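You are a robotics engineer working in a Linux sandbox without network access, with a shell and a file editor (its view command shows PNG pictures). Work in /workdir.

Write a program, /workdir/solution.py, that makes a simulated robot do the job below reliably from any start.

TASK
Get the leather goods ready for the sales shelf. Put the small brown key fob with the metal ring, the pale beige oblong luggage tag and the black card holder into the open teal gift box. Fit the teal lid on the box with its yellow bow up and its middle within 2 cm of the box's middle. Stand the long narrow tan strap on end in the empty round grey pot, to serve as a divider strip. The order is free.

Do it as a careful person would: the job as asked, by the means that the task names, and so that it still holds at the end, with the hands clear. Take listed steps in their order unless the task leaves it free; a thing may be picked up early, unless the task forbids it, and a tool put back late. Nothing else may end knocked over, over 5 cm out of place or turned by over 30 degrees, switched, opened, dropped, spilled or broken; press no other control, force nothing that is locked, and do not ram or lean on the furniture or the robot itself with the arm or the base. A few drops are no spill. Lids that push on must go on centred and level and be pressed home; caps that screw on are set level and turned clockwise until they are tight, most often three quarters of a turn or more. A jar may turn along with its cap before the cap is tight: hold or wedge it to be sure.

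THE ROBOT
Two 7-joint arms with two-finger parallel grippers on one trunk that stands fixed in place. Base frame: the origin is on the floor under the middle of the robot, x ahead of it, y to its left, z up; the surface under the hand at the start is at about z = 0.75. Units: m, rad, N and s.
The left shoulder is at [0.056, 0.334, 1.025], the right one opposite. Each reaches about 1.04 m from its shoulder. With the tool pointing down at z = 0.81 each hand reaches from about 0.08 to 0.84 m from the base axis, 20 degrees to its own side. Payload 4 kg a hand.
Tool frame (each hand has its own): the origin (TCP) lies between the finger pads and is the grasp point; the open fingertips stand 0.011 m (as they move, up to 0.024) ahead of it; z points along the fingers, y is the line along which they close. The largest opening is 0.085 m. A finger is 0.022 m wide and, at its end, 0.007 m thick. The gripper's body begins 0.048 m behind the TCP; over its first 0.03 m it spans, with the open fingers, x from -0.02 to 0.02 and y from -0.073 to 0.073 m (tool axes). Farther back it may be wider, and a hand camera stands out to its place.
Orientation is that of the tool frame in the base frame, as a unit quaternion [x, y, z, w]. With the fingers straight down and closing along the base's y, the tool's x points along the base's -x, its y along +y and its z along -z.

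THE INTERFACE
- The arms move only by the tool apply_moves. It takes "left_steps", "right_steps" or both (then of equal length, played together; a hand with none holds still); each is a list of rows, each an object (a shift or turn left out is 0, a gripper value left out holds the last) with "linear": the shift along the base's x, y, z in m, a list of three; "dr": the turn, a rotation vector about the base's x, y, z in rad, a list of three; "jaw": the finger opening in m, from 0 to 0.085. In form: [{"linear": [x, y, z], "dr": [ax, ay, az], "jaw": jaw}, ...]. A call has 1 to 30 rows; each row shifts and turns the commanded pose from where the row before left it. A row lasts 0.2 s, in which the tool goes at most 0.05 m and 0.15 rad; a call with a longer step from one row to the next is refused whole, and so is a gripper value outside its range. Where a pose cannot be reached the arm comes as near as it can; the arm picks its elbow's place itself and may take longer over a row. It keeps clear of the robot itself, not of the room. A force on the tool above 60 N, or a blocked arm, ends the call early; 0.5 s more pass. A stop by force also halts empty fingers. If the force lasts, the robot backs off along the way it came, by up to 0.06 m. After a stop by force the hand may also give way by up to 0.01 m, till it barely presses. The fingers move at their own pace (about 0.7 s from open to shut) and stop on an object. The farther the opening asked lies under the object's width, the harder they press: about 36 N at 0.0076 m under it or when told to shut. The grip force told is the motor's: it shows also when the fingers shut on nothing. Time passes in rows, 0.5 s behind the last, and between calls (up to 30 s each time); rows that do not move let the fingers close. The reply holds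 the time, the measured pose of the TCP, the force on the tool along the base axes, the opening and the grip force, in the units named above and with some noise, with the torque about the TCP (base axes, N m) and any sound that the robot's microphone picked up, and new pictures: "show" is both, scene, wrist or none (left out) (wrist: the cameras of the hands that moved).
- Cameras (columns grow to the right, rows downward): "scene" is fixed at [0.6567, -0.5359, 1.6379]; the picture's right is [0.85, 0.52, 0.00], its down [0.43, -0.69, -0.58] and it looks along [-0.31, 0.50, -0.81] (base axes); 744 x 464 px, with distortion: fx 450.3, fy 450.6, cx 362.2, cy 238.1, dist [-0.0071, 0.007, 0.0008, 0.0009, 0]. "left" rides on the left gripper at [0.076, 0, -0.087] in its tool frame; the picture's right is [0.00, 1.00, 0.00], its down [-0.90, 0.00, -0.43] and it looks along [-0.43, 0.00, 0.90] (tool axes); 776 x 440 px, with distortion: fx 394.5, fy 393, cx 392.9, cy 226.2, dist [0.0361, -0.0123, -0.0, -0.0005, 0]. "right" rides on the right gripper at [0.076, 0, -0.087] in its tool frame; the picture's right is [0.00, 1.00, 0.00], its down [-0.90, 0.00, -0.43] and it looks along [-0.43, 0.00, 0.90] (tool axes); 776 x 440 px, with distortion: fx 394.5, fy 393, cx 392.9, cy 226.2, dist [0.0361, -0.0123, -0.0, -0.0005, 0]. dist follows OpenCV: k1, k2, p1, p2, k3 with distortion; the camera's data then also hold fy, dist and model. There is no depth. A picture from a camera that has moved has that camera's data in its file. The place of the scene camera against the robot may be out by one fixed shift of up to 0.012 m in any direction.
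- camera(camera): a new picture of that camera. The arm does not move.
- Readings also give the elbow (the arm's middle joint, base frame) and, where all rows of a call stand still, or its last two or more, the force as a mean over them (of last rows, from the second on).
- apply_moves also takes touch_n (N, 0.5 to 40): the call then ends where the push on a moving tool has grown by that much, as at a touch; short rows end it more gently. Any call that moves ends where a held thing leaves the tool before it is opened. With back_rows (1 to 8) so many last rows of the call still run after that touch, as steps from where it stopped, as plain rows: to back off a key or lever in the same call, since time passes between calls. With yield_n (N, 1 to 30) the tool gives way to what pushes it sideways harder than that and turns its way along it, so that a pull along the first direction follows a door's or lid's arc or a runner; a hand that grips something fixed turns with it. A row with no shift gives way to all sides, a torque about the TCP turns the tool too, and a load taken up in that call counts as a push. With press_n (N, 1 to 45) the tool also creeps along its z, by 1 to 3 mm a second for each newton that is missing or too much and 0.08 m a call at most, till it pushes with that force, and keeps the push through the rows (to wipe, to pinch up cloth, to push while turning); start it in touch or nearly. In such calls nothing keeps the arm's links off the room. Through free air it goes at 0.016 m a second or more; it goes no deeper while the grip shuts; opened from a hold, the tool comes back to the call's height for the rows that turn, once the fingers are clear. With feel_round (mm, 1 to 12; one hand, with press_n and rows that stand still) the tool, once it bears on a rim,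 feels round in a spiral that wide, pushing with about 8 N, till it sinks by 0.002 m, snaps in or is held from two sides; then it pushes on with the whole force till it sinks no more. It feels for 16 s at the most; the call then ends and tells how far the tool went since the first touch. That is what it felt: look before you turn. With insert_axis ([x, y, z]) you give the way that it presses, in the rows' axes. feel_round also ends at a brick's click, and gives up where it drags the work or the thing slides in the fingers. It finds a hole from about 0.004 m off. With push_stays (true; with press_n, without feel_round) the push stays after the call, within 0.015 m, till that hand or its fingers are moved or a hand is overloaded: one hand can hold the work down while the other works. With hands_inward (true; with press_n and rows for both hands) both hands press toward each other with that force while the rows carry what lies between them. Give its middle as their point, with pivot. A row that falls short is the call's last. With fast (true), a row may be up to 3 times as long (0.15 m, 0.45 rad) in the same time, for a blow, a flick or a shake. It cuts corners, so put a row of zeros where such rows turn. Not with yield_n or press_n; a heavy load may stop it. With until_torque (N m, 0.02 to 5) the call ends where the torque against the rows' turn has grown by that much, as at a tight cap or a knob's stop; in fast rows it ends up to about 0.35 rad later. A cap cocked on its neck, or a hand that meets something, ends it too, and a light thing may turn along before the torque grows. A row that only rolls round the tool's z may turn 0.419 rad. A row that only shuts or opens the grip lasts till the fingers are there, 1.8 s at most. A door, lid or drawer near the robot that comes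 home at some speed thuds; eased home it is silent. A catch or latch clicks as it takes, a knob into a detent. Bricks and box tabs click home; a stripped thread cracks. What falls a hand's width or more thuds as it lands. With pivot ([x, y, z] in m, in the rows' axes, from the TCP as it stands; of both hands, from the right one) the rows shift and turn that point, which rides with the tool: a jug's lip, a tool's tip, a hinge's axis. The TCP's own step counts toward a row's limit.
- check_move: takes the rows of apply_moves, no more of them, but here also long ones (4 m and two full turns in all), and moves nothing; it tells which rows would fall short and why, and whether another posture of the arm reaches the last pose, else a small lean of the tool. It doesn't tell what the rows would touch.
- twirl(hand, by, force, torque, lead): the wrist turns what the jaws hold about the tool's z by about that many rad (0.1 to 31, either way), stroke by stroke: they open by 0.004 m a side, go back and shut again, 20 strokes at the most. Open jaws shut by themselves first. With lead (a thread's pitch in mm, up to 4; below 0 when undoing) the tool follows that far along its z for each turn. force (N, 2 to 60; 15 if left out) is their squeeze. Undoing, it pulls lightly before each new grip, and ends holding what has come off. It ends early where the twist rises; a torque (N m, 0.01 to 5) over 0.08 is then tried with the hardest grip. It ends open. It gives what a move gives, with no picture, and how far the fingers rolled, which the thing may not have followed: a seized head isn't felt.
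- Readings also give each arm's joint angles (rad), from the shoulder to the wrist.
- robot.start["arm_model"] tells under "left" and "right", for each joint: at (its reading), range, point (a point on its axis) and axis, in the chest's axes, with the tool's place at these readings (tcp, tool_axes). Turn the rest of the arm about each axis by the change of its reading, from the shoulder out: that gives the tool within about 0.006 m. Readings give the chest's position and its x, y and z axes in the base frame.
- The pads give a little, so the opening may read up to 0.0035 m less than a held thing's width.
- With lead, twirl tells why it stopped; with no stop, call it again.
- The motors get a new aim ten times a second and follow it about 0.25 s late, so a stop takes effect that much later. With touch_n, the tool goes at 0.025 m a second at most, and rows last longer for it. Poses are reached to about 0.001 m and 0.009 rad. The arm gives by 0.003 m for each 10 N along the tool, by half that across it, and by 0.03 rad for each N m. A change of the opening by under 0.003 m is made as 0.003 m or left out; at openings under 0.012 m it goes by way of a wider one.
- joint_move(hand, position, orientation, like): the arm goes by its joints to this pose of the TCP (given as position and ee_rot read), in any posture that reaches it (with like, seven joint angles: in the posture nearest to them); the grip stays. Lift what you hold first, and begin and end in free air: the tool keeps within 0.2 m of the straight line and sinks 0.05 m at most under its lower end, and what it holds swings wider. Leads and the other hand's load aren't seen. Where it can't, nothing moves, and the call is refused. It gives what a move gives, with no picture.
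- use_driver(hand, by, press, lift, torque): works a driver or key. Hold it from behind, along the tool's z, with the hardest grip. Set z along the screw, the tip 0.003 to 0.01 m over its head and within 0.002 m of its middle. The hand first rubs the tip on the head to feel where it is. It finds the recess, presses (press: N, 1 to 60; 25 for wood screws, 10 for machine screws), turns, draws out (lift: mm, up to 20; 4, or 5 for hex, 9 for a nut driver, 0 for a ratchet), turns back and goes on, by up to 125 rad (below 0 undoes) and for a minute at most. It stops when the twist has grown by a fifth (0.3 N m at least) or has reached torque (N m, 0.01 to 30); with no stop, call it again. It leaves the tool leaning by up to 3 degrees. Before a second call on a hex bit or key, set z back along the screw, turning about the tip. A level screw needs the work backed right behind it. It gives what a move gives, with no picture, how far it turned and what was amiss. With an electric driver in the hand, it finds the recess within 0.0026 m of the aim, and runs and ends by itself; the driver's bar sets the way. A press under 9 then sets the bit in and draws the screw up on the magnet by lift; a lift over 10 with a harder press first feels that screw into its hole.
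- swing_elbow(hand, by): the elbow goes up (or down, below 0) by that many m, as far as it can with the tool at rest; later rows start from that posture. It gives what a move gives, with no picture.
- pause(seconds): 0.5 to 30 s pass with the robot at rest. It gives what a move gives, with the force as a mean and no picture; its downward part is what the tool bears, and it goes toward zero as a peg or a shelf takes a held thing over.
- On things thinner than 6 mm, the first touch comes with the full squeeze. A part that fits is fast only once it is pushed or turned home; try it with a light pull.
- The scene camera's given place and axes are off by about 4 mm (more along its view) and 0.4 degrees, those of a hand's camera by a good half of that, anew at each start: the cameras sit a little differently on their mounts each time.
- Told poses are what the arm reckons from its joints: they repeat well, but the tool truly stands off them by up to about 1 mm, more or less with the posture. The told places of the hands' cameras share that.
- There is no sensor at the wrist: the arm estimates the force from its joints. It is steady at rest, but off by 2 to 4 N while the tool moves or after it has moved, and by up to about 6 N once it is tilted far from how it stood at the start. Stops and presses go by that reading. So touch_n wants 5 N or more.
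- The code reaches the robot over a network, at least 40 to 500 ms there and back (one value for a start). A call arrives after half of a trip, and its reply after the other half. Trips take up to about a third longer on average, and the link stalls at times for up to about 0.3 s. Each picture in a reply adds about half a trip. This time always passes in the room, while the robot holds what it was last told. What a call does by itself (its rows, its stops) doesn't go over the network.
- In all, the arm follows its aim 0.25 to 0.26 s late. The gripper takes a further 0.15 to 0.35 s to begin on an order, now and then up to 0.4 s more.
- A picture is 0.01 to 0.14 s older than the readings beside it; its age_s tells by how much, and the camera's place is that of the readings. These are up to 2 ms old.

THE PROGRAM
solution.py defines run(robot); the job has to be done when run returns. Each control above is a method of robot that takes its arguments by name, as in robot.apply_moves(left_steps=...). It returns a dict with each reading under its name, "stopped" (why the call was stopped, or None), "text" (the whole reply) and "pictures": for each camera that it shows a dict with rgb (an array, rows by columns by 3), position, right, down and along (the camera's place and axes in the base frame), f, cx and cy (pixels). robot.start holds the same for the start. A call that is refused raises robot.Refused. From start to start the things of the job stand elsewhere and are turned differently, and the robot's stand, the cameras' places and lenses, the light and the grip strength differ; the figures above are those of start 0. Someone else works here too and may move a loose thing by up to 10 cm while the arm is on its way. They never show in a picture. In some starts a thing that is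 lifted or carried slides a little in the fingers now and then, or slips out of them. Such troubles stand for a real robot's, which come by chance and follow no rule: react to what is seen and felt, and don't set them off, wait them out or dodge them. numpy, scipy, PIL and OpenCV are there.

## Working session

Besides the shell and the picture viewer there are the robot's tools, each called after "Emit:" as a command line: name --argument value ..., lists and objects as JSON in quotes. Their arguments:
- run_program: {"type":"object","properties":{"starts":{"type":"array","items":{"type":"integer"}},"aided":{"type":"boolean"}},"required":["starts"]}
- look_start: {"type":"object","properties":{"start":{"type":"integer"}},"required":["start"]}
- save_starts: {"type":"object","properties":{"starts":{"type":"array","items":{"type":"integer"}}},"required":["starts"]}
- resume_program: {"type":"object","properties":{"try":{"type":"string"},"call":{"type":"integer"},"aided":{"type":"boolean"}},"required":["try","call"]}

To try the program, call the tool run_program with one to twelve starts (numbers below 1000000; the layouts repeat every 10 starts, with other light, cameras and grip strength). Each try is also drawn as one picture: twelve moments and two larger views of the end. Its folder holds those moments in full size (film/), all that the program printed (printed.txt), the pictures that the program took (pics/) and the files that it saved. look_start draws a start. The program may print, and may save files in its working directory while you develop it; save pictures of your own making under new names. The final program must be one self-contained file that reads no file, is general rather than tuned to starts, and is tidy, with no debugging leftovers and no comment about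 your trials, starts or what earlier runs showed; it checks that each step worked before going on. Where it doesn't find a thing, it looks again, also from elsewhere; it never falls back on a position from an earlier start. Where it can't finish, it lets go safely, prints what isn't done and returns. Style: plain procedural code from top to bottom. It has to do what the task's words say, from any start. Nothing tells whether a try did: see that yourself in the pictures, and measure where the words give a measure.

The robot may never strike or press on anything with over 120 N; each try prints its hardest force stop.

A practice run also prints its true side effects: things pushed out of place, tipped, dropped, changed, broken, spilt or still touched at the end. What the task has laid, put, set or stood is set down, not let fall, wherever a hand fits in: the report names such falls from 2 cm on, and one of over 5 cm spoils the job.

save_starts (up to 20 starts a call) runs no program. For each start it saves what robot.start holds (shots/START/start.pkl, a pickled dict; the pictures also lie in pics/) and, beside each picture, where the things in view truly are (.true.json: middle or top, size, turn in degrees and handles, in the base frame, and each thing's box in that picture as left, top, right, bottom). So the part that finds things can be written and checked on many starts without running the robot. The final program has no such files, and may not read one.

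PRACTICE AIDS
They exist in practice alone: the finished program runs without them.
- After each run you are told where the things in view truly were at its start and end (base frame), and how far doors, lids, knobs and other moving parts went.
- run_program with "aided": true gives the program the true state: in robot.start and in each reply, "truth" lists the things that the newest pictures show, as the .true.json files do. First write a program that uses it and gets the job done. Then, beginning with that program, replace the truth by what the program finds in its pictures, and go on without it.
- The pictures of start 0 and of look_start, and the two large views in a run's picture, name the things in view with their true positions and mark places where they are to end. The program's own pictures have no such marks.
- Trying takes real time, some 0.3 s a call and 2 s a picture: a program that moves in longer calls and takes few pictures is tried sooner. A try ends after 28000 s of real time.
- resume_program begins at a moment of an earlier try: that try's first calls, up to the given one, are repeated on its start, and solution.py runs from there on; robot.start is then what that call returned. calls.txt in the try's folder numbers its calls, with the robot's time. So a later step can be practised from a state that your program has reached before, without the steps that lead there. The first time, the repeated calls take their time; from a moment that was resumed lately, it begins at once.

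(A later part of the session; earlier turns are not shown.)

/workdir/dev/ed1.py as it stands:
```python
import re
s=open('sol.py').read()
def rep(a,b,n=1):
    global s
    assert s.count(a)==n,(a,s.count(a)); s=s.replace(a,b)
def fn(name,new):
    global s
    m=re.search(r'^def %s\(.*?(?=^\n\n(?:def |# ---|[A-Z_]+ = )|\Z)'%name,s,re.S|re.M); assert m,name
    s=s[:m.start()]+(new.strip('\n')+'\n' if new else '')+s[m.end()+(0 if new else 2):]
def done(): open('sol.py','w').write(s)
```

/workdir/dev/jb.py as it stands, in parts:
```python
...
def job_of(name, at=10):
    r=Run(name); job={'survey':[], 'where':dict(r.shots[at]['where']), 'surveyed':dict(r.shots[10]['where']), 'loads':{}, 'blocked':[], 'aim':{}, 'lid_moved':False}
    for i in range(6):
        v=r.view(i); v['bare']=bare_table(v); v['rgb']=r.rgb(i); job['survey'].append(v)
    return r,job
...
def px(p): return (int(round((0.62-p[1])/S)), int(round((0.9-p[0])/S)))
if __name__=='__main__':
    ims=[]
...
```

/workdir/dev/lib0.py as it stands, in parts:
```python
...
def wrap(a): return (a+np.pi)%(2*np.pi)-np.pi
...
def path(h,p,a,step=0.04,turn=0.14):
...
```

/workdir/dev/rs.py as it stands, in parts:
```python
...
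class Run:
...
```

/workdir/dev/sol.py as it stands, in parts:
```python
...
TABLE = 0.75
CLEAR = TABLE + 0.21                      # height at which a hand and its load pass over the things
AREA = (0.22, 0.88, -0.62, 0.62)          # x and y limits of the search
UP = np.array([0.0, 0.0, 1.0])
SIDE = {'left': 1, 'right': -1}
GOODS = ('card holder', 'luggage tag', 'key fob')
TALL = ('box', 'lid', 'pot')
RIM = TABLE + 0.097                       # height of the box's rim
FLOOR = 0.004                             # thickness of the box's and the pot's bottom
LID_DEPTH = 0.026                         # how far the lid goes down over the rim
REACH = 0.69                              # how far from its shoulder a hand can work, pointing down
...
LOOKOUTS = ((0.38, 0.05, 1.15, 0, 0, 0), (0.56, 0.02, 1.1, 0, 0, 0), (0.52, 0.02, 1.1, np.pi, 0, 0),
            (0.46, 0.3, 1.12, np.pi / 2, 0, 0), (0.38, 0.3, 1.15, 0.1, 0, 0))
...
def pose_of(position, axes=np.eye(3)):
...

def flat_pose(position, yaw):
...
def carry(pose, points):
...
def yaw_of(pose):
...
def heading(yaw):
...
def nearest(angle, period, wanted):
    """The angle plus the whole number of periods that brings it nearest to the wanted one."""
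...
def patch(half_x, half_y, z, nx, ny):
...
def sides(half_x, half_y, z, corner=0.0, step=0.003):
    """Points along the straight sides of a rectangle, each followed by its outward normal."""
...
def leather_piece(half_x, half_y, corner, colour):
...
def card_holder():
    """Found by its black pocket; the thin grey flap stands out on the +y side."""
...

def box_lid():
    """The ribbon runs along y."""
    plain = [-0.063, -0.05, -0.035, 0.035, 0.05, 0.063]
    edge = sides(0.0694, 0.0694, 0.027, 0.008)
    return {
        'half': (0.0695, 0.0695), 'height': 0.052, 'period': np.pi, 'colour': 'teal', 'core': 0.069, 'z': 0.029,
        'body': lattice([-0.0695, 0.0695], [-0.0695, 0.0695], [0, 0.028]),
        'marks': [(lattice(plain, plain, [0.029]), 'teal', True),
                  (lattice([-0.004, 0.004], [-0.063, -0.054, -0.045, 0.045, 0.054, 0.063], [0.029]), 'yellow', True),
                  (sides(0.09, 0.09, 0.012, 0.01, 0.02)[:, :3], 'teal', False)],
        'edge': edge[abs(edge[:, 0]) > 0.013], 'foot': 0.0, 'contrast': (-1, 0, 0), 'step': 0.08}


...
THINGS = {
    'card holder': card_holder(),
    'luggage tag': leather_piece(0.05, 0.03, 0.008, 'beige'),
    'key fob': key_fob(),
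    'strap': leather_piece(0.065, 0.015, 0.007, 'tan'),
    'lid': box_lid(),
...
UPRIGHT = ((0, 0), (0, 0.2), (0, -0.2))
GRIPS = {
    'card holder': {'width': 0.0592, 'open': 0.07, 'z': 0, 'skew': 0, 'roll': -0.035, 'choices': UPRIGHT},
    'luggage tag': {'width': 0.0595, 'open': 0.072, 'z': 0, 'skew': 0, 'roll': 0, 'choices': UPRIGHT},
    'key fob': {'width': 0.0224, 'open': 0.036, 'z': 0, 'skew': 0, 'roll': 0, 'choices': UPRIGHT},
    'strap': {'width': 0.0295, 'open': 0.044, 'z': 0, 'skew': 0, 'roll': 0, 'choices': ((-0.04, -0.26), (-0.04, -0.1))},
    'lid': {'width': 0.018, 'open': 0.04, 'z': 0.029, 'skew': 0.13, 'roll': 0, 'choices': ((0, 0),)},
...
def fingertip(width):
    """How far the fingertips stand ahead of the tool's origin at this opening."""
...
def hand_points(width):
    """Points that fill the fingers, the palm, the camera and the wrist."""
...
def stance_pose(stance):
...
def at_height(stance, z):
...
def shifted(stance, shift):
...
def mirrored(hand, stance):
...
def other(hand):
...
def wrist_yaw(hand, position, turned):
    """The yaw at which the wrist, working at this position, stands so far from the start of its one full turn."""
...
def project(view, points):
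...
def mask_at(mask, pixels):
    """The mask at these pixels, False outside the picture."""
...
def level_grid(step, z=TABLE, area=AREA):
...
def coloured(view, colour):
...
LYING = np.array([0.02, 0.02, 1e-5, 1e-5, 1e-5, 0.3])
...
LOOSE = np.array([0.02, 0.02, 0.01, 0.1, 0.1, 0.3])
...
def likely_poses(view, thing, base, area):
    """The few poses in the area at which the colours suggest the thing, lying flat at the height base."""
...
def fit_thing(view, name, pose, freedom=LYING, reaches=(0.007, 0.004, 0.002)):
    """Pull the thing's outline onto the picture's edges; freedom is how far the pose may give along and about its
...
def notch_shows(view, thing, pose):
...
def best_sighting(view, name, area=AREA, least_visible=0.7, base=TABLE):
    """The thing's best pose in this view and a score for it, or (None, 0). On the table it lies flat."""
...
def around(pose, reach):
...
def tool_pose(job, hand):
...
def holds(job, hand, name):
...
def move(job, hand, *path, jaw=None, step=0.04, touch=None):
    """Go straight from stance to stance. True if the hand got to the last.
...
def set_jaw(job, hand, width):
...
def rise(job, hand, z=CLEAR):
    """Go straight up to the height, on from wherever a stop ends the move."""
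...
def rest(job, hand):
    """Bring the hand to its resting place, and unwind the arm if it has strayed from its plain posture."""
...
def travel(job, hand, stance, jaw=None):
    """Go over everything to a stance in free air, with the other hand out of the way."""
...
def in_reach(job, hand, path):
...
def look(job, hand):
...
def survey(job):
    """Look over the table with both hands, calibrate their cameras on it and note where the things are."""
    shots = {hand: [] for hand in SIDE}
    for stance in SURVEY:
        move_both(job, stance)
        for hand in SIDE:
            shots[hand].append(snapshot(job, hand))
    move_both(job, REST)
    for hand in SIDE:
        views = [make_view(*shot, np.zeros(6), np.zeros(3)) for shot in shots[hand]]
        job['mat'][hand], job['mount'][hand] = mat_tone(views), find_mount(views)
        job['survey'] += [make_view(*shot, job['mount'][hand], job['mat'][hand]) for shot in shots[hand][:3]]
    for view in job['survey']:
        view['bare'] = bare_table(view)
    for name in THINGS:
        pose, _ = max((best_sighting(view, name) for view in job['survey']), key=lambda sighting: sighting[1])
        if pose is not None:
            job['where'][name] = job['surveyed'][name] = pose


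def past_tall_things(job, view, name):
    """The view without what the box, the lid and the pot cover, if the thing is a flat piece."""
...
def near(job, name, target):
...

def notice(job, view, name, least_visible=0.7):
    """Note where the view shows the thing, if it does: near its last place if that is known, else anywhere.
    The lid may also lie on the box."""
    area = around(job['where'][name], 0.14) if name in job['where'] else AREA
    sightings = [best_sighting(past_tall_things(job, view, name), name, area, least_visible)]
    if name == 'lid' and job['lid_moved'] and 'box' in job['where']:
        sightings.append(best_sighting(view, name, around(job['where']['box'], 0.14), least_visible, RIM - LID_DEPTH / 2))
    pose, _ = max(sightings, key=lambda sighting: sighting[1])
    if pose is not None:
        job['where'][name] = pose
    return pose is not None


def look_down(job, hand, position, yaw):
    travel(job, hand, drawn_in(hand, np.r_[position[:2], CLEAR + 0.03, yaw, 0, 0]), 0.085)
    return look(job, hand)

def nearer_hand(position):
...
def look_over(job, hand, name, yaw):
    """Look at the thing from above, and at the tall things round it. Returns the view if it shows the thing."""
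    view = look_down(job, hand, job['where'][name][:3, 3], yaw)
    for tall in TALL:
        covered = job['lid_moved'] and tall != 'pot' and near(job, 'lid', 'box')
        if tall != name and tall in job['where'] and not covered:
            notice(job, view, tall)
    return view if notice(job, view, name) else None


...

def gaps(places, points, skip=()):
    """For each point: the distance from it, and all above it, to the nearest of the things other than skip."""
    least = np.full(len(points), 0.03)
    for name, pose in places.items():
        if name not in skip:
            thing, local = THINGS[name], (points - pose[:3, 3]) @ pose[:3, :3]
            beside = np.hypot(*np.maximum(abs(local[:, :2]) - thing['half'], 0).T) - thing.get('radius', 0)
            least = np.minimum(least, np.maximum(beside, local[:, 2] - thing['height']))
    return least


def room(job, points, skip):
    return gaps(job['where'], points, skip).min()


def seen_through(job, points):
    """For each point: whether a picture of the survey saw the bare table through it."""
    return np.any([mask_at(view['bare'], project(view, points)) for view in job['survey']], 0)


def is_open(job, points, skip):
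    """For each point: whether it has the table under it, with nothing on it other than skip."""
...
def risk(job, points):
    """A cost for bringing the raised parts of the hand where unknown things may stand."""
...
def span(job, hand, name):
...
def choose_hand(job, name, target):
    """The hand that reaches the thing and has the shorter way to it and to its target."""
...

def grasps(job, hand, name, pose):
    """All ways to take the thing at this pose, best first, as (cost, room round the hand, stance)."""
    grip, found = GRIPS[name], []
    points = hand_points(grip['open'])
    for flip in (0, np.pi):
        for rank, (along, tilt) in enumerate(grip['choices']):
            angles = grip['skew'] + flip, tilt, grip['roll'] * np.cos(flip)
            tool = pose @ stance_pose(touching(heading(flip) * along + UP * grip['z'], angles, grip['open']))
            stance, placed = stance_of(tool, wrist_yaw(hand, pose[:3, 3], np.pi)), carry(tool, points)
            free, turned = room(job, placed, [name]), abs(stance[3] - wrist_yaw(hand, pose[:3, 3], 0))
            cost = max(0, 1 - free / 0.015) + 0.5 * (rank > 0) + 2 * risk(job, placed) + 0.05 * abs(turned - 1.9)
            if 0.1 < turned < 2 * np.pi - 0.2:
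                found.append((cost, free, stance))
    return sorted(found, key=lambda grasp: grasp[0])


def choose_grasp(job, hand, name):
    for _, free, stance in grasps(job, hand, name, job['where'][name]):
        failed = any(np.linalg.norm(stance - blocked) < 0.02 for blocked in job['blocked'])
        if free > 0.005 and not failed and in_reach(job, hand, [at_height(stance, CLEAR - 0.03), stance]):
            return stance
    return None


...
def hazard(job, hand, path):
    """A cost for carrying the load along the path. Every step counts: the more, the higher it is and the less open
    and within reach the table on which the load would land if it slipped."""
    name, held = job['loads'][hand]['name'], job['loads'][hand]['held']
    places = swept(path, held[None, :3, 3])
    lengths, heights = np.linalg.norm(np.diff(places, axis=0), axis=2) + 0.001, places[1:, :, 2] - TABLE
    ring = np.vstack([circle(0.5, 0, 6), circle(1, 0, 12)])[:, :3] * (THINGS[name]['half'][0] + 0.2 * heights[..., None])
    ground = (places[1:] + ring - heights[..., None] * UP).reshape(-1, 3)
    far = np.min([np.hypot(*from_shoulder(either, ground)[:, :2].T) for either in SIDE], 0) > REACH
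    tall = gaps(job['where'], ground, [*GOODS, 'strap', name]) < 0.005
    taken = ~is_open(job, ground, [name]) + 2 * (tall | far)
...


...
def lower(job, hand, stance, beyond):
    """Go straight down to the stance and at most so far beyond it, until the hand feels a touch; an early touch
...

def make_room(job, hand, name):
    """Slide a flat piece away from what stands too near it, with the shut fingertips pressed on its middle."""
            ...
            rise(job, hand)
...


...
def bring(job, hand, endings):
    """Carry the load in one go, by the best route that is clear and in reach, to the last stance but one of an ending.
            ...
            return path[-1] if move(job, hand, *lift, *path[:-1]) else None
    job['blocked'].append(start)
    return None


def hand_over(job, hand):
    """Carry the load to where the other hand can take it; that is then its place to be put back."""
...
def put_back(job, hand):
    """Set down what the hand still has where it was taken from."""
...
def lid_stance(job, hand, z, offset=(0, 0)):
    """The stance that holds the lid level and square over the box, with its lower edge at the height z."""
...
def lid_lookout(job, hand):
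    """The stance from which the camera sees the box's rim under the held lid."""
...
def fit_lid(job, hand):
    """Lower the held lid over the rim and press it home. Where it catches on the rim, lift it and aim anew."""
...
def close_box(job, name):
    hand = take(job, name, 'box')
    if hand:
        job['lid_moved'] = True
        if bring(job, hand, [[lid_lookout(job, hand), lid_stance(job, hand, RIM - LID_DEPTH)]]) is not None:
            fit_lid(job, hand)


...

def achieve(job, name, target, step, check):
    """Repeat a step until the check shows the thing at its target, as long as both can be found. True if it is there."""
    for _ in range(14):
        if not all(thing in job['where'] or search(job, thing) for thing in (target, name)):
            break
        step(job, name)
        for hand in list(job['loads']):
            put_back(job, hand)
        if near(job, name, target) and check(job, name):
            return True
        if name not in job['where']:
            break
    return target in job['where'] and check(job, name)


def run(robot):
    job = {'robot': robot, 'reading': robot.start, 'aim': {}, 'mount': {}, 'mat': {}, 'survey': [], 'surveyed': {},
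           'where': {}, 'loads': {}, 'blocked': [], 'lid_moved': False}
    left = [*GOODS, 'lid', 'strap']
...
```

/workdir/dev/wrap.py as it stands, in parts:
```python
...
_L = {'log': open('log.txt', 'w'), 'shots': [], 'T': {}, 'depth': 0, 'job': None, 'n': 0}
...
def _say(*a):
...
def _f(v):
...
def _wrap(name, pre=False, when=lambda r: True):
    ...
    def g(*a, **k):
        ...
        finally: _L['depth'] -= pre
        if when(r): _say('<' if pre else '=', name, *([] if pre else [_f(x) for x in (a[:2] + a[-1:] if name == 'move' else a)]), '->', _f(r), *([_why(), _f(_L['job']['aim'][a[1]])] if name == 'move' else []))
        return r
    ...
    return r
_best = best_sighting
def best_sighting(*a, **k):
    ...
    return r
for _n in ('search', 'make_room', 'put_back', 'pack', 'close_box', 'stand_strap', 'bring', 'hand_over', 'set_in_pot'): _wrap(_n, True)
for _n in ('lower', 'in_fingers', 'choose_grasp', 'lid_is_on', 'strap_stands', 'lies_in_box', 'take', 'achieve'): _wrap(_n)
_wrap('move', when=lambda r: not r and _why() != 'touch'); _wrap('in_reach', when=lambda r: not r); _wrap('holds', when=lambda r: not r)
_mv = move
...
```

View /workdir/view/s.png

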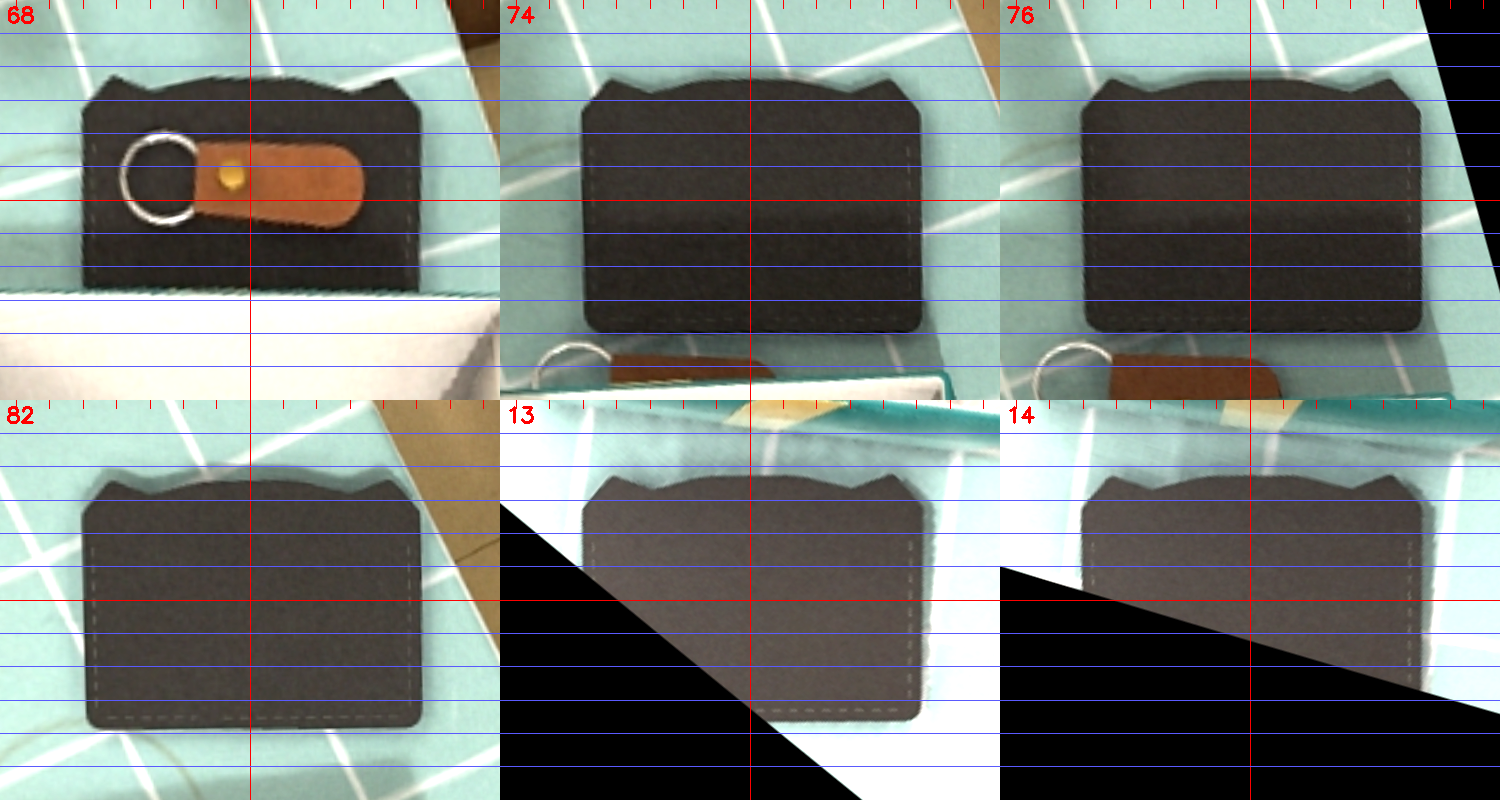

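```bash
cd /workdir/dev; cp sol.py sol_v5.py
cat > e_b.py <<'E'
from ed1 import *
import ed1
rep("""GOODS = ('card holder', 'luggage tag', 'key fob')
""","""GOODS = ('card holder', 'luggage tag', 'key fob')
FACES = ('card holder', 'upturned card holder')
""")
rep('''def box_lid():''','''def upturned_card_holder():
    """Black all over; the flap's wavy edge may lie on either side."""
    piece = leather_piece(0.0503, 0.0373, 0.008, 'black')
    edge = piece['edge'][(piece['edge'][:, 4] == 0) | (abs(piece['edge'][:, 0]) < 0.018)]
    return {**piece, 'height': 0.007, 'z': 0.005, 'edge': edge + [0, 0, 0.002, 0, 0, 0], 'foot': 0.002, 'contrast': (0, 0, -1)}


def box_lid():''')
rep("""    'card holder': card_holder(),
""","""    'card holder': card_holder(),
    'upturned card holder': upturned_card_holder(),
""")
rep("""    'luggage tag': {'width'""","""    'upturned card holder': {'width': 0.0745, 'open': 0.085, 'z': 0, 'skew': 0, 'roll': 0, 'choices': UPRIGHT},
    'luggage tag': {'width'""")
rep("""    for name in THINGS:
        pose, _ = max(""","""    for name in (*GOODS, 'strap', *TALL):
        pose, _ = max(""")
fn('notice','''
def notice(job, view, name, least_visible=0.7):
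    """Note where the view shows the thing, if it does: near its last place if that is known, else anywhere.
    Once it has been moved, the lid may lie on the box and the card holder on either face."""
    area = around(job['where'][name], 0.16) if name in job['where'] else AREA
    for face in FACES if name in FACES and FACES[0] in job['moved'] else [name]:
        sightings = [best_sighting(past_tall_things(job, view, name), face, area, least_visible)]
        if name == 'lid' and name in job['moved'] and 'box' in job['where']:
            sightings.append(best_sighting(view, name, around(job['where']['box'], 0.14), least_visible, RIM - LID_DEPTH / 2))
        pose, _ = max(sightings, key=lambda sighting: sighting[1])
        if pose is not None:
            job['where'].pop(name, None)
            job['where'][face] = pose
            return True
    return False
''')
fn('search','''
def find_stray(job, views, name):
    """The middle of a patch of the piece's colour that the views show over what was bare table, or None.
    This finds a piece that leans on something or lies askew on it."""
    thing, last = THINGS[name], job['where'][name]
    ground = level_grid(0.004, TABLE, around(last, 0.16))
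    points = ground + np.arange(0.003, 0.07, 0.005)[:, None, None, None] * UP
    votes = sum(mask_at(coloured(view, thing['colour']), project(view, points)).astype(int) for view in views)
    votes *= is_open(job, ground.reshape(-1, 3), [name, 'lid']).reshape(ground.shape[:2])
    for least in (4, 3, 2):
        level = (votes >= least).sum((1, 2)).argmax()
        _, patches = cv2.connectedComponents((votes[level] >= least).astype(np.uint8))
        sizes = np.bincount(patches.ravel(), minlength=2)[1:]
        if sizes.max() * 0.004 ** 2 > thing['half'][0] * thing['core']:
            return points[level][patches == sizes.argmax() + 1].mean(0)
    return None


def search(job, name):
    """Look for the thing from all sides of its last place, square to the box's walls, then over the whole table.
    A piece that has slipped and doesn't lie flat is slid to open table, to be found there next time."""
    hand, views = 'left', []
    if name in job['where']:
        last = job['where'][name][:3, 3]
        hand = nearer_hand(last)
        first = nearest(yaw_of(job['where'].get('box', np.eye(4))), np.pi / 2, wrist_yaw(hand, last, 0.8))
        for yaw in first + SIDE[hand] * np.arange(4) * np.pi / 2:
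            spot = last - 0.07 * heading(yaw)
            views.append(look_down(job, hand, spot, np.clip(yaw, *sorted(wrist_yaw(hand, spot, np.array([0.2, 6]))))))
            if notice(job, views[-1], name, 0.55):
                return True
        stray = find_stray(job, views, name) if name in job['moved'] and name != 'lid' else None
        if stray is not None:
            job['where'][name] = flat_pose(np.r_[stray[:2], TABLE], yaw_of(job['where'][name]))
            make_room(job, hand, name, stray[2] - TABLE + 0.02)
            return False
        del job['where'][name]
    for hand in (hand, other(hand)):
        for stance in LOOKOUTS:
            travel(job, hand, mirrored(hand, stance), 0.085)
            if notice(job, look(job, hand), name):
                return True
    return False
''')
rep("covered = job['lid_moved'] and","covered = 'lid' in job['moved'] and")
fn('gaps','''
def gaps(places, points, skip=()):
    """For each point: the distance from it, and all above it, to the nearest of the things other than skip.
    Inside a thing it is below zero."""
    least = np.full(len(points), 0.03)
    for name, pose in places.items():
        if name not in skip:
            thing, local = THINGS[name], (points - pose[:3, 3]) @ pose[:3, :3]
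            out = abs(local[:, :2]) - thing['half']
            beside = np.hypot(*np.maximum(out, 0).T) + np.minimum(out.max(1), 0) - thing.get('radius', 0)
            least = np.minimum(least, np.maximum(beside, local[:, 2] - thing['height']))
    return least
''')
rep('''def seen_through(job, points):''','''def stack_of(job, name):
    """The piece and what it lies on: flat pieces that it overlaps, or the lid if its middle is over that."""
    pose, stack = job['where'][name], [name]
    inner = carry(pose, patch(THINGS[name]['half'][0] - 0.003, THINGS[name]['core'] - 0.003, 0, 9, 5))
    for below, place in job['where'].items():
        points = pose[None, :3, 3] if below == 'lid' else inner
        if below not in ('box', 'pot') and gaps({below: place}, points).min() < 0:
            stack.append(below)
    return stack


def seen_through(job, points):''')
rep('''def grasps(job, hand, name, pose):
    """All ways to take the thing at this pose, best first, as (cost, room round the hand, stance)."""''',
'''def grasps(job, hand, name, pose, skip):
    """All ways to take the thing at this pose, best first, as (cost, room between the hand and all but skip, stance)."""''')
rep("free, turned = room(job, placed, [name]), abs","free, turned = room(job, placed, skip), abs")
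fn('choose_grasp','''
def failures(job, stance, slack=np.inf):
    """How often the hand has failed at this place, in a stance turned by less than slack against this one."""
    return sum(np.linalg.norm(stance[:2] - failed[:2]) < 0.012 and np.linalg.norm(stance[3:] - failed[3:]) < slack
               for failed in job['failed'])


def choose_grasp(job, hand, name):
    """The best and least tried way to take the thing; None if it is a piece that had better be slid elsewhere."""
    options = grasps(job, hand, name, job['where'][name], stack_of(job, name))
    for _, free, stance in sorted(options, key=lambda grasp: failures(job, grasp[2], 0.1)):
        hopeless = name != 'lid' and failures(job, stance) >= 2
        if free > 0.005 and not hopeless and in_reach(job, hand, [at_height(stance, CLEAR - 0.03), stance]):
            return stance
    return None
''')
fn('slides','''
def slide_shifts(job, hand, name):
    """Shifts that bring a flat piece to open table where the hand has room to take it, best first, as (cost, shift)."""
    pose, thing, stack, found = job['where'][name], THINGS[name], stack_of(job, name), []
    body, outline = carry(pose, thing['body']), carry(pose, sides(*np.add(thing['half'], 0.012), 0, 0, 0.01)[:, :3])
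    for distance in (0.02, 0.035, 0.05, 0.07, 0.09, 0.13):
        for way in np.arange(16) * np.pi / 8:
            shift = heading(way) * distance
            passed = np.vstack([body + shift * share for share in (0.25, 0.5, 0.75, 1)])
            if room(job, passed, stack) > min(room(job, body, stack), 0.008) - 0.001:
                free = max(grasp[1] for grasp in grasps(job, hand, name, pose_of(shift) @ pose, [name]))
                taken = sum(1 - is_open(job, outline + shift * share, [name]).mean() for share in (0.5, 1, 1))
                if free > 0.012:
                    found.append((5 * distance - 20 * min(free, 0.022) + taken, shift))
    return sorted(found, key=lambda slide: slide[0])


def slides(job, hand, name):
    """Ways to slide a flat piece with the lowest edge of the shut fingertips, best first, as (cost, stance, shift)."""
    pose, thing, stack, found = job['where'][name], THINGS[name], stack_of(job, name), []
    fist, tips = hand_points(0), patch(0.011, 0.006, fingertip(0), 2, 2)
    for cost, shift in slide_shifts(job, hand, name)[:8]:
        spot = pose[:3, 3] + UP * thing['z'] + shift / np.linalg.norm(shift) * thing['core'] / 2
        for turned in np.arange(0.4, 4.4, 0.2):
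            for lean in ((0, 0), (0.3, 0), (-0.3, 0), (0, 0.55), (0, -0.55)):
                angles = wrist_yaw(hand, spot, turned), *lean
                corners = carry(stance_pose(np.r_[0, 0, 0, angles]), tips)
                stance = np.r_[spot - corners[corners[:, 2] < corners[:, 2].min() + 0.001].mean(0), angles]
                placed = carry(stance_pose(stance), fist)
                placed = np.vstack([placed, placed + shift / 2, placed + shift])
                free = room(job, placed, stack)
                if free > 0.002:
                    found.append((cost - 20 * min(free, 0.015) + abs(sum(lean)) / 3 + abs(turned - 1.9) / 50
                                  + risk(job, placed) + failures(job, stance, 0.5), stance, shift))
    return sorted(found, key=lambda slide: slide[0])
''')
rep("tall = gaps(job['where'], ground, [*GOODS, 'strap', name]) < 0.005","tall = gaps(job['where'], ground, [*GOODS, *FACES, 'strap', name]) < 0.005")
fn('make_room','''
def make_room(job, hand, name, height=0.01):
    """Slide a flat piece to open table under the shut fingertips, if they meet it below this height."""
    for _, stance, shift in slides(job, hand, name)[:12]:
        if in_reach(job, hand, [at_height(stance, CLEAR - 0.03), stance, shifted(stance, shift)]):
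            job['failed'].append(stance)
            if travel(job, hand, at_height(stance, CLEAR - 0.03), 0.0) and lower(job, hand, stance, 0.008) < height:
                pressing = shifted(job['aim'][hand], -0.0025 * UP)
                move(job, hand, pressing)
                move(job, hand, shifted(pressing, shift), step=0.005)
                job['where'][name] = pose_of(shift) @ job['where'][name]
            rise(job, hand)
            return
''')
fn('take','''
def close_on(job, hand, name, stance):
    """Lower the open fingers round the thing, make sure that it is between them and shut them. True if they hold it."""
    grip, pose = GRIPS[name], job['where'][name]
    if not travel(job, hand, at_height(stance, max(CLEAR - 0.03, stance[2] + 0.05)), grip['open']):
        return False
    raised = lower(job, hand, stance, 0.006)
    if raised > 0.009:
        return False
    pose = pose_of(UP * raised) @ pose if raised > 0.002 and name != 'lid' else pose
    seen, quality, visible = fit_thing(past_tall_things(job, look(job, hand), name), name, pose, reaches=(0.005, 0.003))
    if visible < 0.4:
        seen = pose
    elif quality < 0.3 or np.any(abs(carry(np.linalg.inv(pose), seen[:3, 3])[:2]) > (0.007, 0.004)):
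        return False
    advance = (fingertip(grip['width']) - fingertip(grip['open'])) * np.cos(stance[4])
    move(job, hand, shifted(job['aim'][hand], UP * (advance + (0.001 if grip['z'] else -0.0005))))
    set_jaw(job, hand, 0.0)
    held = np.linalg.inv(tool_pose(job, hand)) @ seen
    held[1, 3] = 0
    job['loads'][hand] = {'name': name, 'from': job['aim'][hand], 'held': held}
    job['moved'].add(name)
    return holds(job, hand, name)


def take(job, name, target):
    """Grip the thing where it lies. Returns the hand that has it, if that hand can bring it to the target."""
    before, hand = job['where'][name][:3, 3], choose_hand(job, name, target)
    rest(job, other(hand))
    rest(job, hand)
    stance = choose_grasp(job, hand, name)
    view = look_over(job, hand, name, wrist_yaw(hand, before, 1) if stance is None else stance[3])
    found = (view is not None or search(job, name)) and name in job['where']
    if not found or np.linalg.norm(job['where'][name][:3, 3] - before) > 0.03:
        return None
    stance = choose_grasp(job, hand, name)
    if stance is None:
        if name != 'lid':
            make_room(job, hand, name)
    elif not close_on(job, hand, name, stance):
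        job['failed'].append(stance)
    elif span(job, hand, target) > REACH > span(job, other(hand), target):
        hand_over(job, hand)
    else:
        return hand
    return None
''')
rep("job['blocked'].append(start)","job['failed'].append(start)")
rep("""    if hand:
        job['lid_moved'] = True
        if bring(job, hand, [[lid_lookout(job, hand), lid_stance(job, hand, RIM - LID_DEPTH)]]) is not None:
            fit_lid(job, hand)
""","""    if hand and bring(job, hand, [[lid_lookout(job, hand), lid_stance(job, hand, RIM - LID_DEPTH)]]) is not None:
        fit_lid(job, hand)
""")
fn('achieve','''
def achieve(job, name, target, step, check):
    """Repeat a step until the check shows the thing at its target, as long as both can be found. True if it is there."""
    for _ in range(24):
        if not all(thing in job['where'] or search(job, thing) for thing in (target, name)):
            break
        step(job, name)
        for hand in list(job['loads']):
            put_back(job, hand)
        if name in FACES:
            name = next((face for face in FACES if face in job['where']), name)
        if name in job['moved'] and near(job, name, target) and check(job, name):
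            return True
        if name not in job['where']:
            break
    return target in job['where'] and check(job, name)
''')
rep("'blocked': [], 'lid_moved': False}","'failed': [], 'moved': set()}")
done()
E
python e_b.py && grep -n "blocked\|lid_moved" sol.py; sed -i "s/'blocked':\[\]/'failed':[]/; s/'lid_moved':False/'moved':set()/" jb.py
```

```text
(no output)
```

```bash
cd /workdir/dev; cat > u2.py <<'E'
from jb import *
import glob,os
from multiprocessing import Pool
def one(run):
    r=Run(run); out=[]; n=0
    for i in range(10,len(r.shots),3):
        sh=r.shots[i]
        if sh['tool'][2,3]<0.97 or sh['load']: continue
        v=r.view(i); job={'where':{k:p for k,p in sh['where'].items() if k in TALL}}
        for name in ('upturned card holder','card holder','luggage tag','key fob','strap'):
            p,s=best_sighting(past_tall_things(job,v,name),name,around(sh['tool'],0.25),0.55)
            T=sh['T'].get(name.replace('upturned ',''))
            n+=1
            if p is None: continue
            d=np.linalg.norm(p[:2,3]-T['centre'][:2]) if T else 9
            if d>0.016 or (name.startswith('up') and T['tilt']<90) or (name=='card holder' and T['tilt']>90): out.append(f'{run} {i} {name} FALSE d={d:.3f} s={s:.2f} at {p[:2,3]}')
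            elif name.startswith('up'): out.append(f'{run} {i} {name} ok d={d:.4f} s={s:.2f}')
    return out,n
if __name__=='__main__':
    runs=[os.path.basename(d) for d in sorted(glob.glob('/workdir/runs/01[78]_start*'))]
    with Pool(os.cpu_count()) as p: res=p.map(one,runs)
    print(sum(n for _,n in res))
    for o,_ in res: print('\n'.join(o[:14])) if o else None
E
nproc; time OMP_NUM_THREADS=1 python u2.py
```

```text
2
1615
017_start100 10 upturned card holder FALSE d=0.001 s=0.64 at [0.4614 0.3645]
017_start100 13 upturned card holder FALSE d=0.000 s=0.69 at [0.5454 0.3729]
017_start100 16 key fob FALSE d=0.287 s=0.63 at [0.3254 0.1274]
017_start100 31 upturned card holder FALSE d=0.173 s=0.35 at [0.3149 0.1025]
017_start101 10 upturned card holder FALSE d=0.001 s=0.57 at [0.3521 0.3803]
017_start101 13 upturned card holder FALSE d=0.001 s=0.68 at [0.4463 0.3628]
017_start102 10 upturned card holder FALSE d=0.000 s=0.64 at [0.5235 0.2441]
017_start103 10 upturned card holder FALSE d=0.000 s=0.67 at [0.4127 0.268 ]
017_start103 34 key fob FALSE d=0.445 s=0.33 at [ 0.695  -0.2771]
017_start104 10 upturned card holder FALSE d=0.001 s=0.71 at [0.3509 0.1757]
017_start104 10 luggage tag FALSE d=0.547 s=0.40 at [0.2202 0.3106]
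017_start104 22 strap FALSE d=0.020 s=0.27 at [ 0.3283 -0.1668]
017_start105 10 upturned card holder FALSE d=0.002 s=0.68 at [0.4324 0.3332]
017_start106 10 upturned card holder FALSE d=0.000 s=0.66 at [0.3688 0.162 ]
017_start106 19 card holder FALSE d=0.025 s=0.55 at [0.3646 0.1079]
017_start106 25 strap FALSE d=0.035 s=0.38 at [ 0.402  -0.1142]
017_start106 40 luggage tag FALSE d=0.304 s=0.60 at [ 0.272  -0.1417]
017_start106 43 luggage tag FALSE d=0.239 s=0.49 at [0.2725 0.1194]
017_start107 10 upturned card holder FALSE d=0.001 s=0.67 at [0.4168 0.3875]
017_start108 10 upturned card holder FALSE d=0.001 s=0.64 at [0.3295 0.263 ]
017_start108 25 upturned card holder FALSE d=0.125 s=0.26 at [0.2006 0.0206]
017_start109 10 upturned card holder FALSE d=0.002 s=0.63 at [0.4111 0.1839]
018_start110 10 upturned card holder FALSE d=0.001 s=0.62 at [0.4608 0.3638]
018_start110 13 upturned card holder FALSE d=0.001 s=0.69 at [0.5087 0.4481]
018_start110 16 upturned card holder ok d=0.0011 s=0.71
018_start110 19 upturned card holder ok d=0.0013 s=0.70
018_start110 25 upturned card holder ok d=0.0013 s=0.78
018_start110 34 upturned card holder ok d=0.0014 s=0.64
018_start110 40 upturned card holder ok d=0.0013 s=0.67
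018_start110 46 upturned card holder ok d=0.0016 s=0.63
018_start110 52 upturned card holder ok d=0.0013 s=0.68
018_start110 58 upturned card holder ok d=0.0013 s=0.67
018_start110 61 upturned card holder ok d=0.0015 s=0.63
018_start110 64 upturned card holder ok d=0.0014 s=0.54
018_start110 67 upturned card holder ok d=0.0011 s=0.82
018_start110 76 upturned card holder ok d=0.0015 s=1.00
018_start112 10 upturned card holder FALSE d=0.001 s=0.64 at [0.5242 0.2448]
018_start112 13 key fob FALSE d=0.388 s=0.41 at [0.7208 0.158 ]
018_start112 16 key fob FALSE d=0.387 s=0.41 at [0.7205 0.1578]
018_start112 19 upturned card holder FALSE d=0.002 s=0.48 at [0.5864 0.2433]
018_start112 19 key fob FALSE d=0.387 s=0.43 at [0.7205 0.1578]
018_start112 22 upturned card holder FALSE d=0.003 s=0.46 at [0.5864 0.2431]
018_start112 28 upturned card holder FALSE d=0.003 s=0.46 at [0.5865 0.2435]
018_start112 28 key fob FALSE d=0.388 s=0.46 at [0.7205 0.1575]
018_start112 31 key fob FALSE d=0.388 s=0.42 at [0.7209 0.1578]
018_start112 43 upturned card holder FALSE d=0.003 s=0.53 at [0.5861 0.2449]
018_start112 46 upturned card holder FALSE d=0.001 s=0.48 at [0.5852 0.2428]
018_start112 49 upturned card holder FALSE d=0.004 s=0.50 at [0.5874 0.2449]
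018_start112 52 upturned card holder FALSE d=0.005 s=0.46 at [0.5864 0.2462]
018_start112 55 upturned card holder FALSE d=0.005 s=0.48 at [0.5863 0.2461]
018_start113 10 upturned card holder FALSE d=0.001 s=0.64 at [0.4114 0.2682]
018_start113 25 strap FALSE d=0.029 s=0.42 at [ 0.3379 -0.0527]
018_start113 31 key fob FALSE d=0.371 s=0.35 at [0.6701 0.207 ]
018_start113 37 luggage tag FALSE d=0.283 s=0.47 at [0.2725 0.157 ]
018_start113 115 card holder FALSE d=0.027 s=0.50 at [ 0.4707 -0.095 ]
018_start113 142 luggage tag FALSE d=0.029 s=0.26 at [0.5164 0.0738]
018_start113 160 card holder FALSE d=0.026 s=0.51 at [ 0.4704 -0.095 ]
018_start113 184 card holder FALSE d=0.027 s=0.52 at [ 0.4705 -0.0951]
018_start113 208 card holder FALSE d=0.027 s=0.51 at [ 0.4707 -0.0949]
018_start113 211 luggage tag FALSE d=0.028 s=0.36 at [0.5164 0.0737]
018_start115 10 upturned card holder FALSE d=0.000 s=0.62 at [0.4311 0.3349]
018_start115 13 upturned card holder FALSE d=0.003 s=0.45 at [0.5368 0.2017]
018_start115 13 key fob FALSE d=0.314 s=0.44 at [0.67   0.1576]
018_start115 16 upturned card holder FALSE d=0.002 s=0.65 at [0.5382 0.2024]
018_start115 16 luggage tag FALSE d=0.610 s=0.35 at [0.2738 0.2062]
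018_start115 22 upturned card holder FALSE d=0.003 s=0.58 at [0.5355 0.2034]
018_start115 22 card holder FALSE d=0.027 s=0.32 at [0.5155 0.1898]
018_start115 22 luggage tag FALSE d=0.841 s=0.28 at [0.2696 0.4442]
018_start115 28 key fob FALSE d=0.250 s=0.38 at [0.6498 0.2197]
018_start115 43 key fob FALSE d=0.314 s=0.45 at [0.67   0.1574]
018_start115 49 key fob FALSE d=0.250 s=0.47 at [0.649  0.2196]
018_start115 58 key fob FALSE d=0.136 s=0.47 at [0.6698 0.1577]
018_start115 61 upturned card holder FALSE d=0.002 s=0.58 at [0.538  0.2023]
018_start115 64 key fob FALSE d=0.111 s=0.36 at [0.6438 0.2185]
018_start117 10 upturned card holder FALSE d=0.002 s=0.71 at [0.4183 0.3873]
018_start117 13 upturned card holder ok d=0.0013 s=0.56
018_start117 13 key fob FALSE d=0.121 s=0.48 at [0.7014 0.2202]
018_start117 13 strap FALSE d=0.361 s=0.29 at [0.7168 0.1675]
018_start117 19 upturned card holder ok d=0.0008 s=0.65
018_start117 19 strap FALSE d=0.361 s=0.28 at [0.7166 0.1674]
018_start117 22 upturned card holder ok d=0.0004 s=0.69
018_start117 25 upturned card holder ok d=0.0002 s=0.64
018_start117 28 upturned card holder ok d=0.0009 s=0.53
018_start117 28 key fob FALSE d=0.121 s=0.37 at [0.7017 0.2204]
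018_start117 40 upturned card holder ok d=0.0006 s=0.71
018_start117 43 upturned card holder ok d=0.0006 s=0.97
018_start117 61 key fob FALSE d=0.098 s=0.35 at [0.6808 0.2043]
018_start117 64 upturned card holder ok d=0.0011 s=0.56
018_start118 10 upturned card holder FALSE d=0.001 s=0.70 at [0.3304 0.2634]
018_start118 34 upturned card holder FALSE d=0.153 s=0.28 at [0.2153 0.0055]
018_start118 40 luggage tag FALSE d=0.194 s=0.36 at [0.2216 0.0991]
018_start118 73 luggage tag FALSE d=0.296 s=0.29 at [0.221  0.2202]
018_start118 91 key fob FALSE d=0.508 s=0.35 at [ 0.5623 -0.2392]
real	2m27.661s
user	3m47.449s
sys	0m5.967s
```

```bash
cd /workdir/dev; cat > e_c.py <<'E'
from ed1 import *
fn('best_sighting','''
def sightings(view, name, area=AREA, least_visible=0.7, base=TABLE):
    """The poses at which the view shows the thing, as (score, pose). On the table it lies flat."""
    found = []
    for pose in likely_poses(view, THINGS[name], base, area):
        if base > TABLE:
            pose, _, _ = fit_thing(view, name, pose, LOOSE, (0.014, 0.01))
        pose, quality, visible = fit_thing(view, name, pose, LOOSE if base > TABLE else LYING)
        if quality > 0.45 and visible > least_visible and notch_shows(view, THINGS[name], pose):
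            found.append((quality * visible, pose))
    return found


def best_of(found):
    return max(found, key=lambda sighting: sighting[0])[1]
''')
rep("""        pose, _ = max((best_sighting(view, name) for view in job['survey']), key=lambda sighting: sighting[1])
        if pose is not None:
            job['where'][name] = job['surveyed'][name] = pose
""","""        found = [sighting for view in job['survey'] for sighting in sightings(view, name)]
        if found:
            job['where'][name] = job['surveyed'][name] = best_of(found)
""")
fn('notice','''
def is_lookalike(job, name, pose):
    """Whether the survey, which saw the piece elsewhere, already showed its colour at this pose."""
    if name in TALL or name not in job['surveyed'] or gaps(job['surveyed'], pose[None, :3, 3])[0] < 0.01:
        return False
    points, colour, _ = THINGS[name]['marks'][0]
    shares = [mask_at(coloured(view, colour), project(view, carry(pose, points))).mean() for view in job['survey']]
    return sorted(shares)[-2] > 0.4


def notice(job, view, name, least_visible=0.7):
    """Note where the view shows the thing, if it does: near its last place if that is known, else anywhere.
    Once it has been moved, the lid may lie on the box and the card holder on either face."""
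    area = around(job['where'][name], 0.16) if name in job['where'] else AREA
    faces = FACES if name in FACES and FACES[0] in job['moved'] else [name]
    for face in faces:
        found = sightings(past_tall_things(job, view, name), face, area, least_visible)
        found = [sighting for sighting in found if not is_lookalike(job, faces[0], sighting[1])]
        if name == 'lid' and name in job['moved'] and 'box' in job['where']:
            found += sightings(view, name, around(job['where']['box'], 0.14), least_visible, RIM - LID_DEPTH / 2)
        if found:
            job['where'].pop(name, None)
            job['where'][face] = best_of(found)
            return True
    return False
''')
done()
E
python e_c.py
python - <<'E'
s=open('/workdir/dev/wrap.py').read()
a=s.index('_best = best_sighting'); b=s.index("for _n in ('search'")
s=s[:a]+'''_sightings = sightings
def sightings(*a, **k):
    _L['quiet'] = True; r = _sightings(*a, **k); _L['quiet'] = False
    if r and len(_L['shots']) > 10 and a[1] not in ('box', 'pot'): _say('sight', a[1], *[_f(x) for x in r[:2]])
    return r
'''+s[b:]
s=s.replace("'lies_in_box', 'take',","'lies_in_box', 'take', 'close_on',").replace("_wrap('in_reach',","_wrap('is_lookalike', when=lambda r: r); _wrap('find_stray'); _wrap('in_reach',")
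s=s.replace("_f(x) for x in (a[:2] + a[-1:] if name == 'move' else a)","_f(x) for x in (a[:2] + a[-1:] if name == 'move' else a[2:] if name == 'find_stray' else a)")
open('/workdir/dev/wrap.py','w').write(s)
E
cat > u2.py <<'E'
from jb import *
import glob,os
from multiprocessing import Pool
def one(run):
    r,job=job_of(run); out=[]; n=0
    for i in range(10,len(r.shots),3):
        sh=r.shots[i]
        if sh['tool'][2,3]<0.97 or sh['load']: continue
        v=r.view(i); job['where']={k:p for k,p in sh['where'].items() if k in TALL}
        for name in ('upturned card holder','card holder','luggage tag','key fob','strap'):
          base=name.replace('upturned ','')
          for s,p in sightings(past_tall_things(job,v,name),name,around(sh['tool'],0.25),0.55):
            T=sh['T'].get(base)
            n+=1
            d=np.linalg.norm(p[:2,3]-T['centre'][:2]) if T else 9
            pts,c,_=THINGS[base]['marks'][0]
            shares=np.round(sorted(mask_at(coloured(w,c),project(w,carry(p,pts))).mean() for w in job['survey'])[::-1],2)
            la=is_lookalike(job,base,p)
            if (d>0.04)!=la: out.append(f'{run} {i} {name} {"FALSE" if d>0.04 else "TRUE rejected"} d={d:.3f} s={s:.2f} at {p[:2,3]} {shares}')
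    return out,n
if __name__=='__main__':
    runs=[os.path.basename(d) for d in sorted(glob.glob('/workdir/runs/01[78]_start*'))]
    with Pool(os.cpu_count()) as p: res=p.map(one,runs)
    print(sum(n for _,n in res))
    for o,_ in res: print('\n'.join(o[:6])) if o else None
E
time OMP_NUM_THREADS=1 python u2.py
```

```text
934
017_start100 16 key fob FALSE d=0.306 s=0.57 at [0.3048 0.1273] [0.25 0.   0.   0.   0.   0.  ]
017_start100 16 key fob FALSE d=0.287 s=0.63 at [0.3254 0.1274] [0.16 0.   0.   0.   0.   0.  ]
017_start100 16 key fob FALSE d=0.326 s=0.55 at [0.2831 0.1273] [0.19 0.   0.   0.   0.   0.  ]
017_start100 16 key fob FALSE d=0.300 s=0.60 at [0.311  0.1274] [0.12 0.   0.   0.   0.   0.  ]
017_start100 31 upturned card holder FALSE d=0.173 s=0.35 at [0.3149 0.1025] [0.62 0.   0.   0.   0.   0.  ]
017_start101 46 strap FALSE d=0.047 s=0.40 at [0.4187 0.024 ] [0.62 0.62 0.62 0.62 0.62 0.59]
017_start103 34 key fob FALSE d=0.445 s=0.33 at [ 0.695  -0.2771] [0. 0. 0. 0. 0. 0.]
017_start104 10 luggage tag FALSE d=0.547 s=0.40 at [0.2202 0.3106] [0.5 0.  0.  0.  0.  0. ]
017_start106 25 strap FALSE d=0.055 s=0.38 at [ 0.4225 -0.1108] [0.56 0.56 0.56 0.53 0.53 0.47]
017_start106 31 strap FALSE d=0.066 s=0.29 at [ 0.3025 -0.1298] [0.5  0.5  0.5  0.5  0.06 0.  ]
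017_start106 40 strap FALSE d=0.054 s=0.43 at [ 0.4212 -0.1123] [0.62 0.59 0.59 0.56 0.53 0.44]
017_start108 25 upturned card holder FALSE d=0.125 s=0.26 at [0.2006 0.0206] [0.05 0.   0.   0.   0.   0.  ]
017_start109 13 strap FALSE d=0.051 s=0.31 at [0.4907 0.0784] [0.62 0.62 0.62 0.62 0.59 0.56]
017_start109 25 strap FALSE d=0.052 s=0.32 at [0.4914 0.0785] [0.62 0.62 0.62 0.59 0.59 0.56]
018_start110 22 strap FALSE d=0.045 s=0.48 at [ 0.4604 -0.0006] [0.62 0.62 0.62 0.19 0.16 0.09]
018_start110 97 upturned card holder FALSE d=0.216 s=0.34 at [0.314  0.1018] [0.7 0.  0.  0.  0.  0. ]
018_start110 97 upturned card holder FALSE d=0.233 s=0.36 at [0.3011 0.0889] [0.55 0.   0.   0.   0.   0.  ]
018_start110 97 upturned card holder FALSE d=0.233 s=0.36 at [0.3011 0.0888] [0.6 0.  0.  0.  0.  0. ]
018_start110 103 key fob FALSE d=0.230 s=0.48 at [0.2518 0.2036] [0. 0. 0. 0. 0. 0.]
018_start110 103 key fob FALSE d=0.230 s=0.48 at [0.2518 0.2036] [0. 0. 0. 0. 0. 0.]
018_start112 13 key fob FALSE d=0.388 s=0.41 at [0.7208 0.158 ] [0.38 0.34 0.   0.   0.   0.  ]
018_start112 16 key fob FALSE d=0.387 s=0.41 at [0.7205 0.1578] [0.38 0.34 0.   0.   0.   0.  ]
018_start112 19 key fob FALSE d=0.387 s=0.43 at [0.7205 0.1578] [0.38 0.38 0.   0.   0.   0.  ]
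018_start112 28 key fob FALSE d=0.388 s=0.46 at [0.7205 0.1575] [0.38 0.34 0.   0.   0.   0.  ]
018_start112 31 key fob FALSE d=0.388 s=0.42 at [0.7209 0.1578] [0.34 0.31 0.   0.   0.   0.  ]
018_start112 55 strap FALSE d=0.054 s=0.37 at [ 0.3942 -0.0265] [0.62 0.59 0.59 0.56 0.5  0.47]
018_start113 37 luggage tag FALSE d=0.283 s=0.47 at [0.2725 0.157 ] [0.5  0.38 0.38 0.06 0.   0.  ]
018_start113 211 luggage tag FALSE d=0.284 s=0.30 at [0.2728 0.1606] [0.5  0.38 0.31 0.03 0.   0.  ]
018_start113 259 strap FALSE d=0.063 s=0.30 at [ 0.7394 -0.3642] [0. 0. 0. 0. 0. 0.]
018_start115 13 key fob FALSE d=0.278 s=0.26 at [0.3805 0.2024] [0.53 0.53 0.47 0.22 0.   0.  ]
018_start115 16 luggage tag FALSE d=0.610 s=0.35 at [0.2738 0.2062] [0.5  0.34 0.06 0.   0.   0.  ]
018_start115 76 key fob FALSE d=0.129 s=0.36 at [0.6646 0.2072] [0.5  0.34 0.16 0.   0.   0.  ]
018_start115 97 key fob FALSE d=0.129 s=0.36 at [0.6649 0.2073] [0.5  0.31 0.16 0.   0.   0.  ]
018_start115 100 key fob FALSE d=0.129 s=0.35 at [0.6649 0.2073] [0.5  0.31 0.16 0.   0.   0.  ]
018_start115 112 strap FALSE d=0.053 s=0.39 at [0.3791 0.199 ] [0.31 0.31 0.31 0.31 0.12 0.12]
018_start117 19 key fob FALSE d=0.160 s=0.39 at [0.7216 0.1572] [0.31 0.28 0.   0.   0.   0.  ]
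018_start117 52 key fob FALSE d=0.190 s=0.43 at [0.7221 0.1575] [0.34 0.25 0.   0.   0.   0.  ]
018_start117 70 key fob FALSE d=0.139 s=0.42 at [0.7219 0.1573] [0.31 0.31 0.   0.   0.   0.  ]
018_start117 70 key fob FALSE d=0.134 s=0.35 at [0.7167 0.2081] [0.53 0.34 0.   0.   0.   0.  ]
018_start117 73 key fob FALSE d=0.139 s=0.42 at [0.722  0.1572] [0.31 0.25 0.   0.   0.   0.  ]
018_start117 76 key fob FALSE d=0.139 s=0.42 at [0.7219 0.1572] [0.31 0.28 0.   0.   0.   0.  ]
018_start118 16 strap FALSE d=0.051 s=0.47 at [ 0.3721 -0.1633] [0.62 0.62 0.62 0.53 0.19 0.06]
018_start118 34 upturned card holder FALSE d=0.153 s=0.28 at [0.2153 0.0055] [0.1 0.  0.  0.  0.  0. ]
018_start118 40 luggage tag FALSE d=0.259 s=0.33 at [0.2216 0.1785] [0.31 0.   0.   0.   0.   0.  ]
018_start118 40 luggage tag FALSE d=0.194 s=0.36 at [0.2216 0.0991] [0. 0. 0. 0. 0. 0.]
018_start118 73 luggage tag FALSE d=0.296 s=0.29 at [0.221  0.2202] [0.44 0.   0.   0.   0.   0.  ]
018_start118 91 key fob FALSE d=0.508 s=0.35 at [ 0.5623 -0.2392] [0. 0. 0. 0. 0. 0.]
real	1m54.875s
user	3m24.549s
sys	0m1.567s
```

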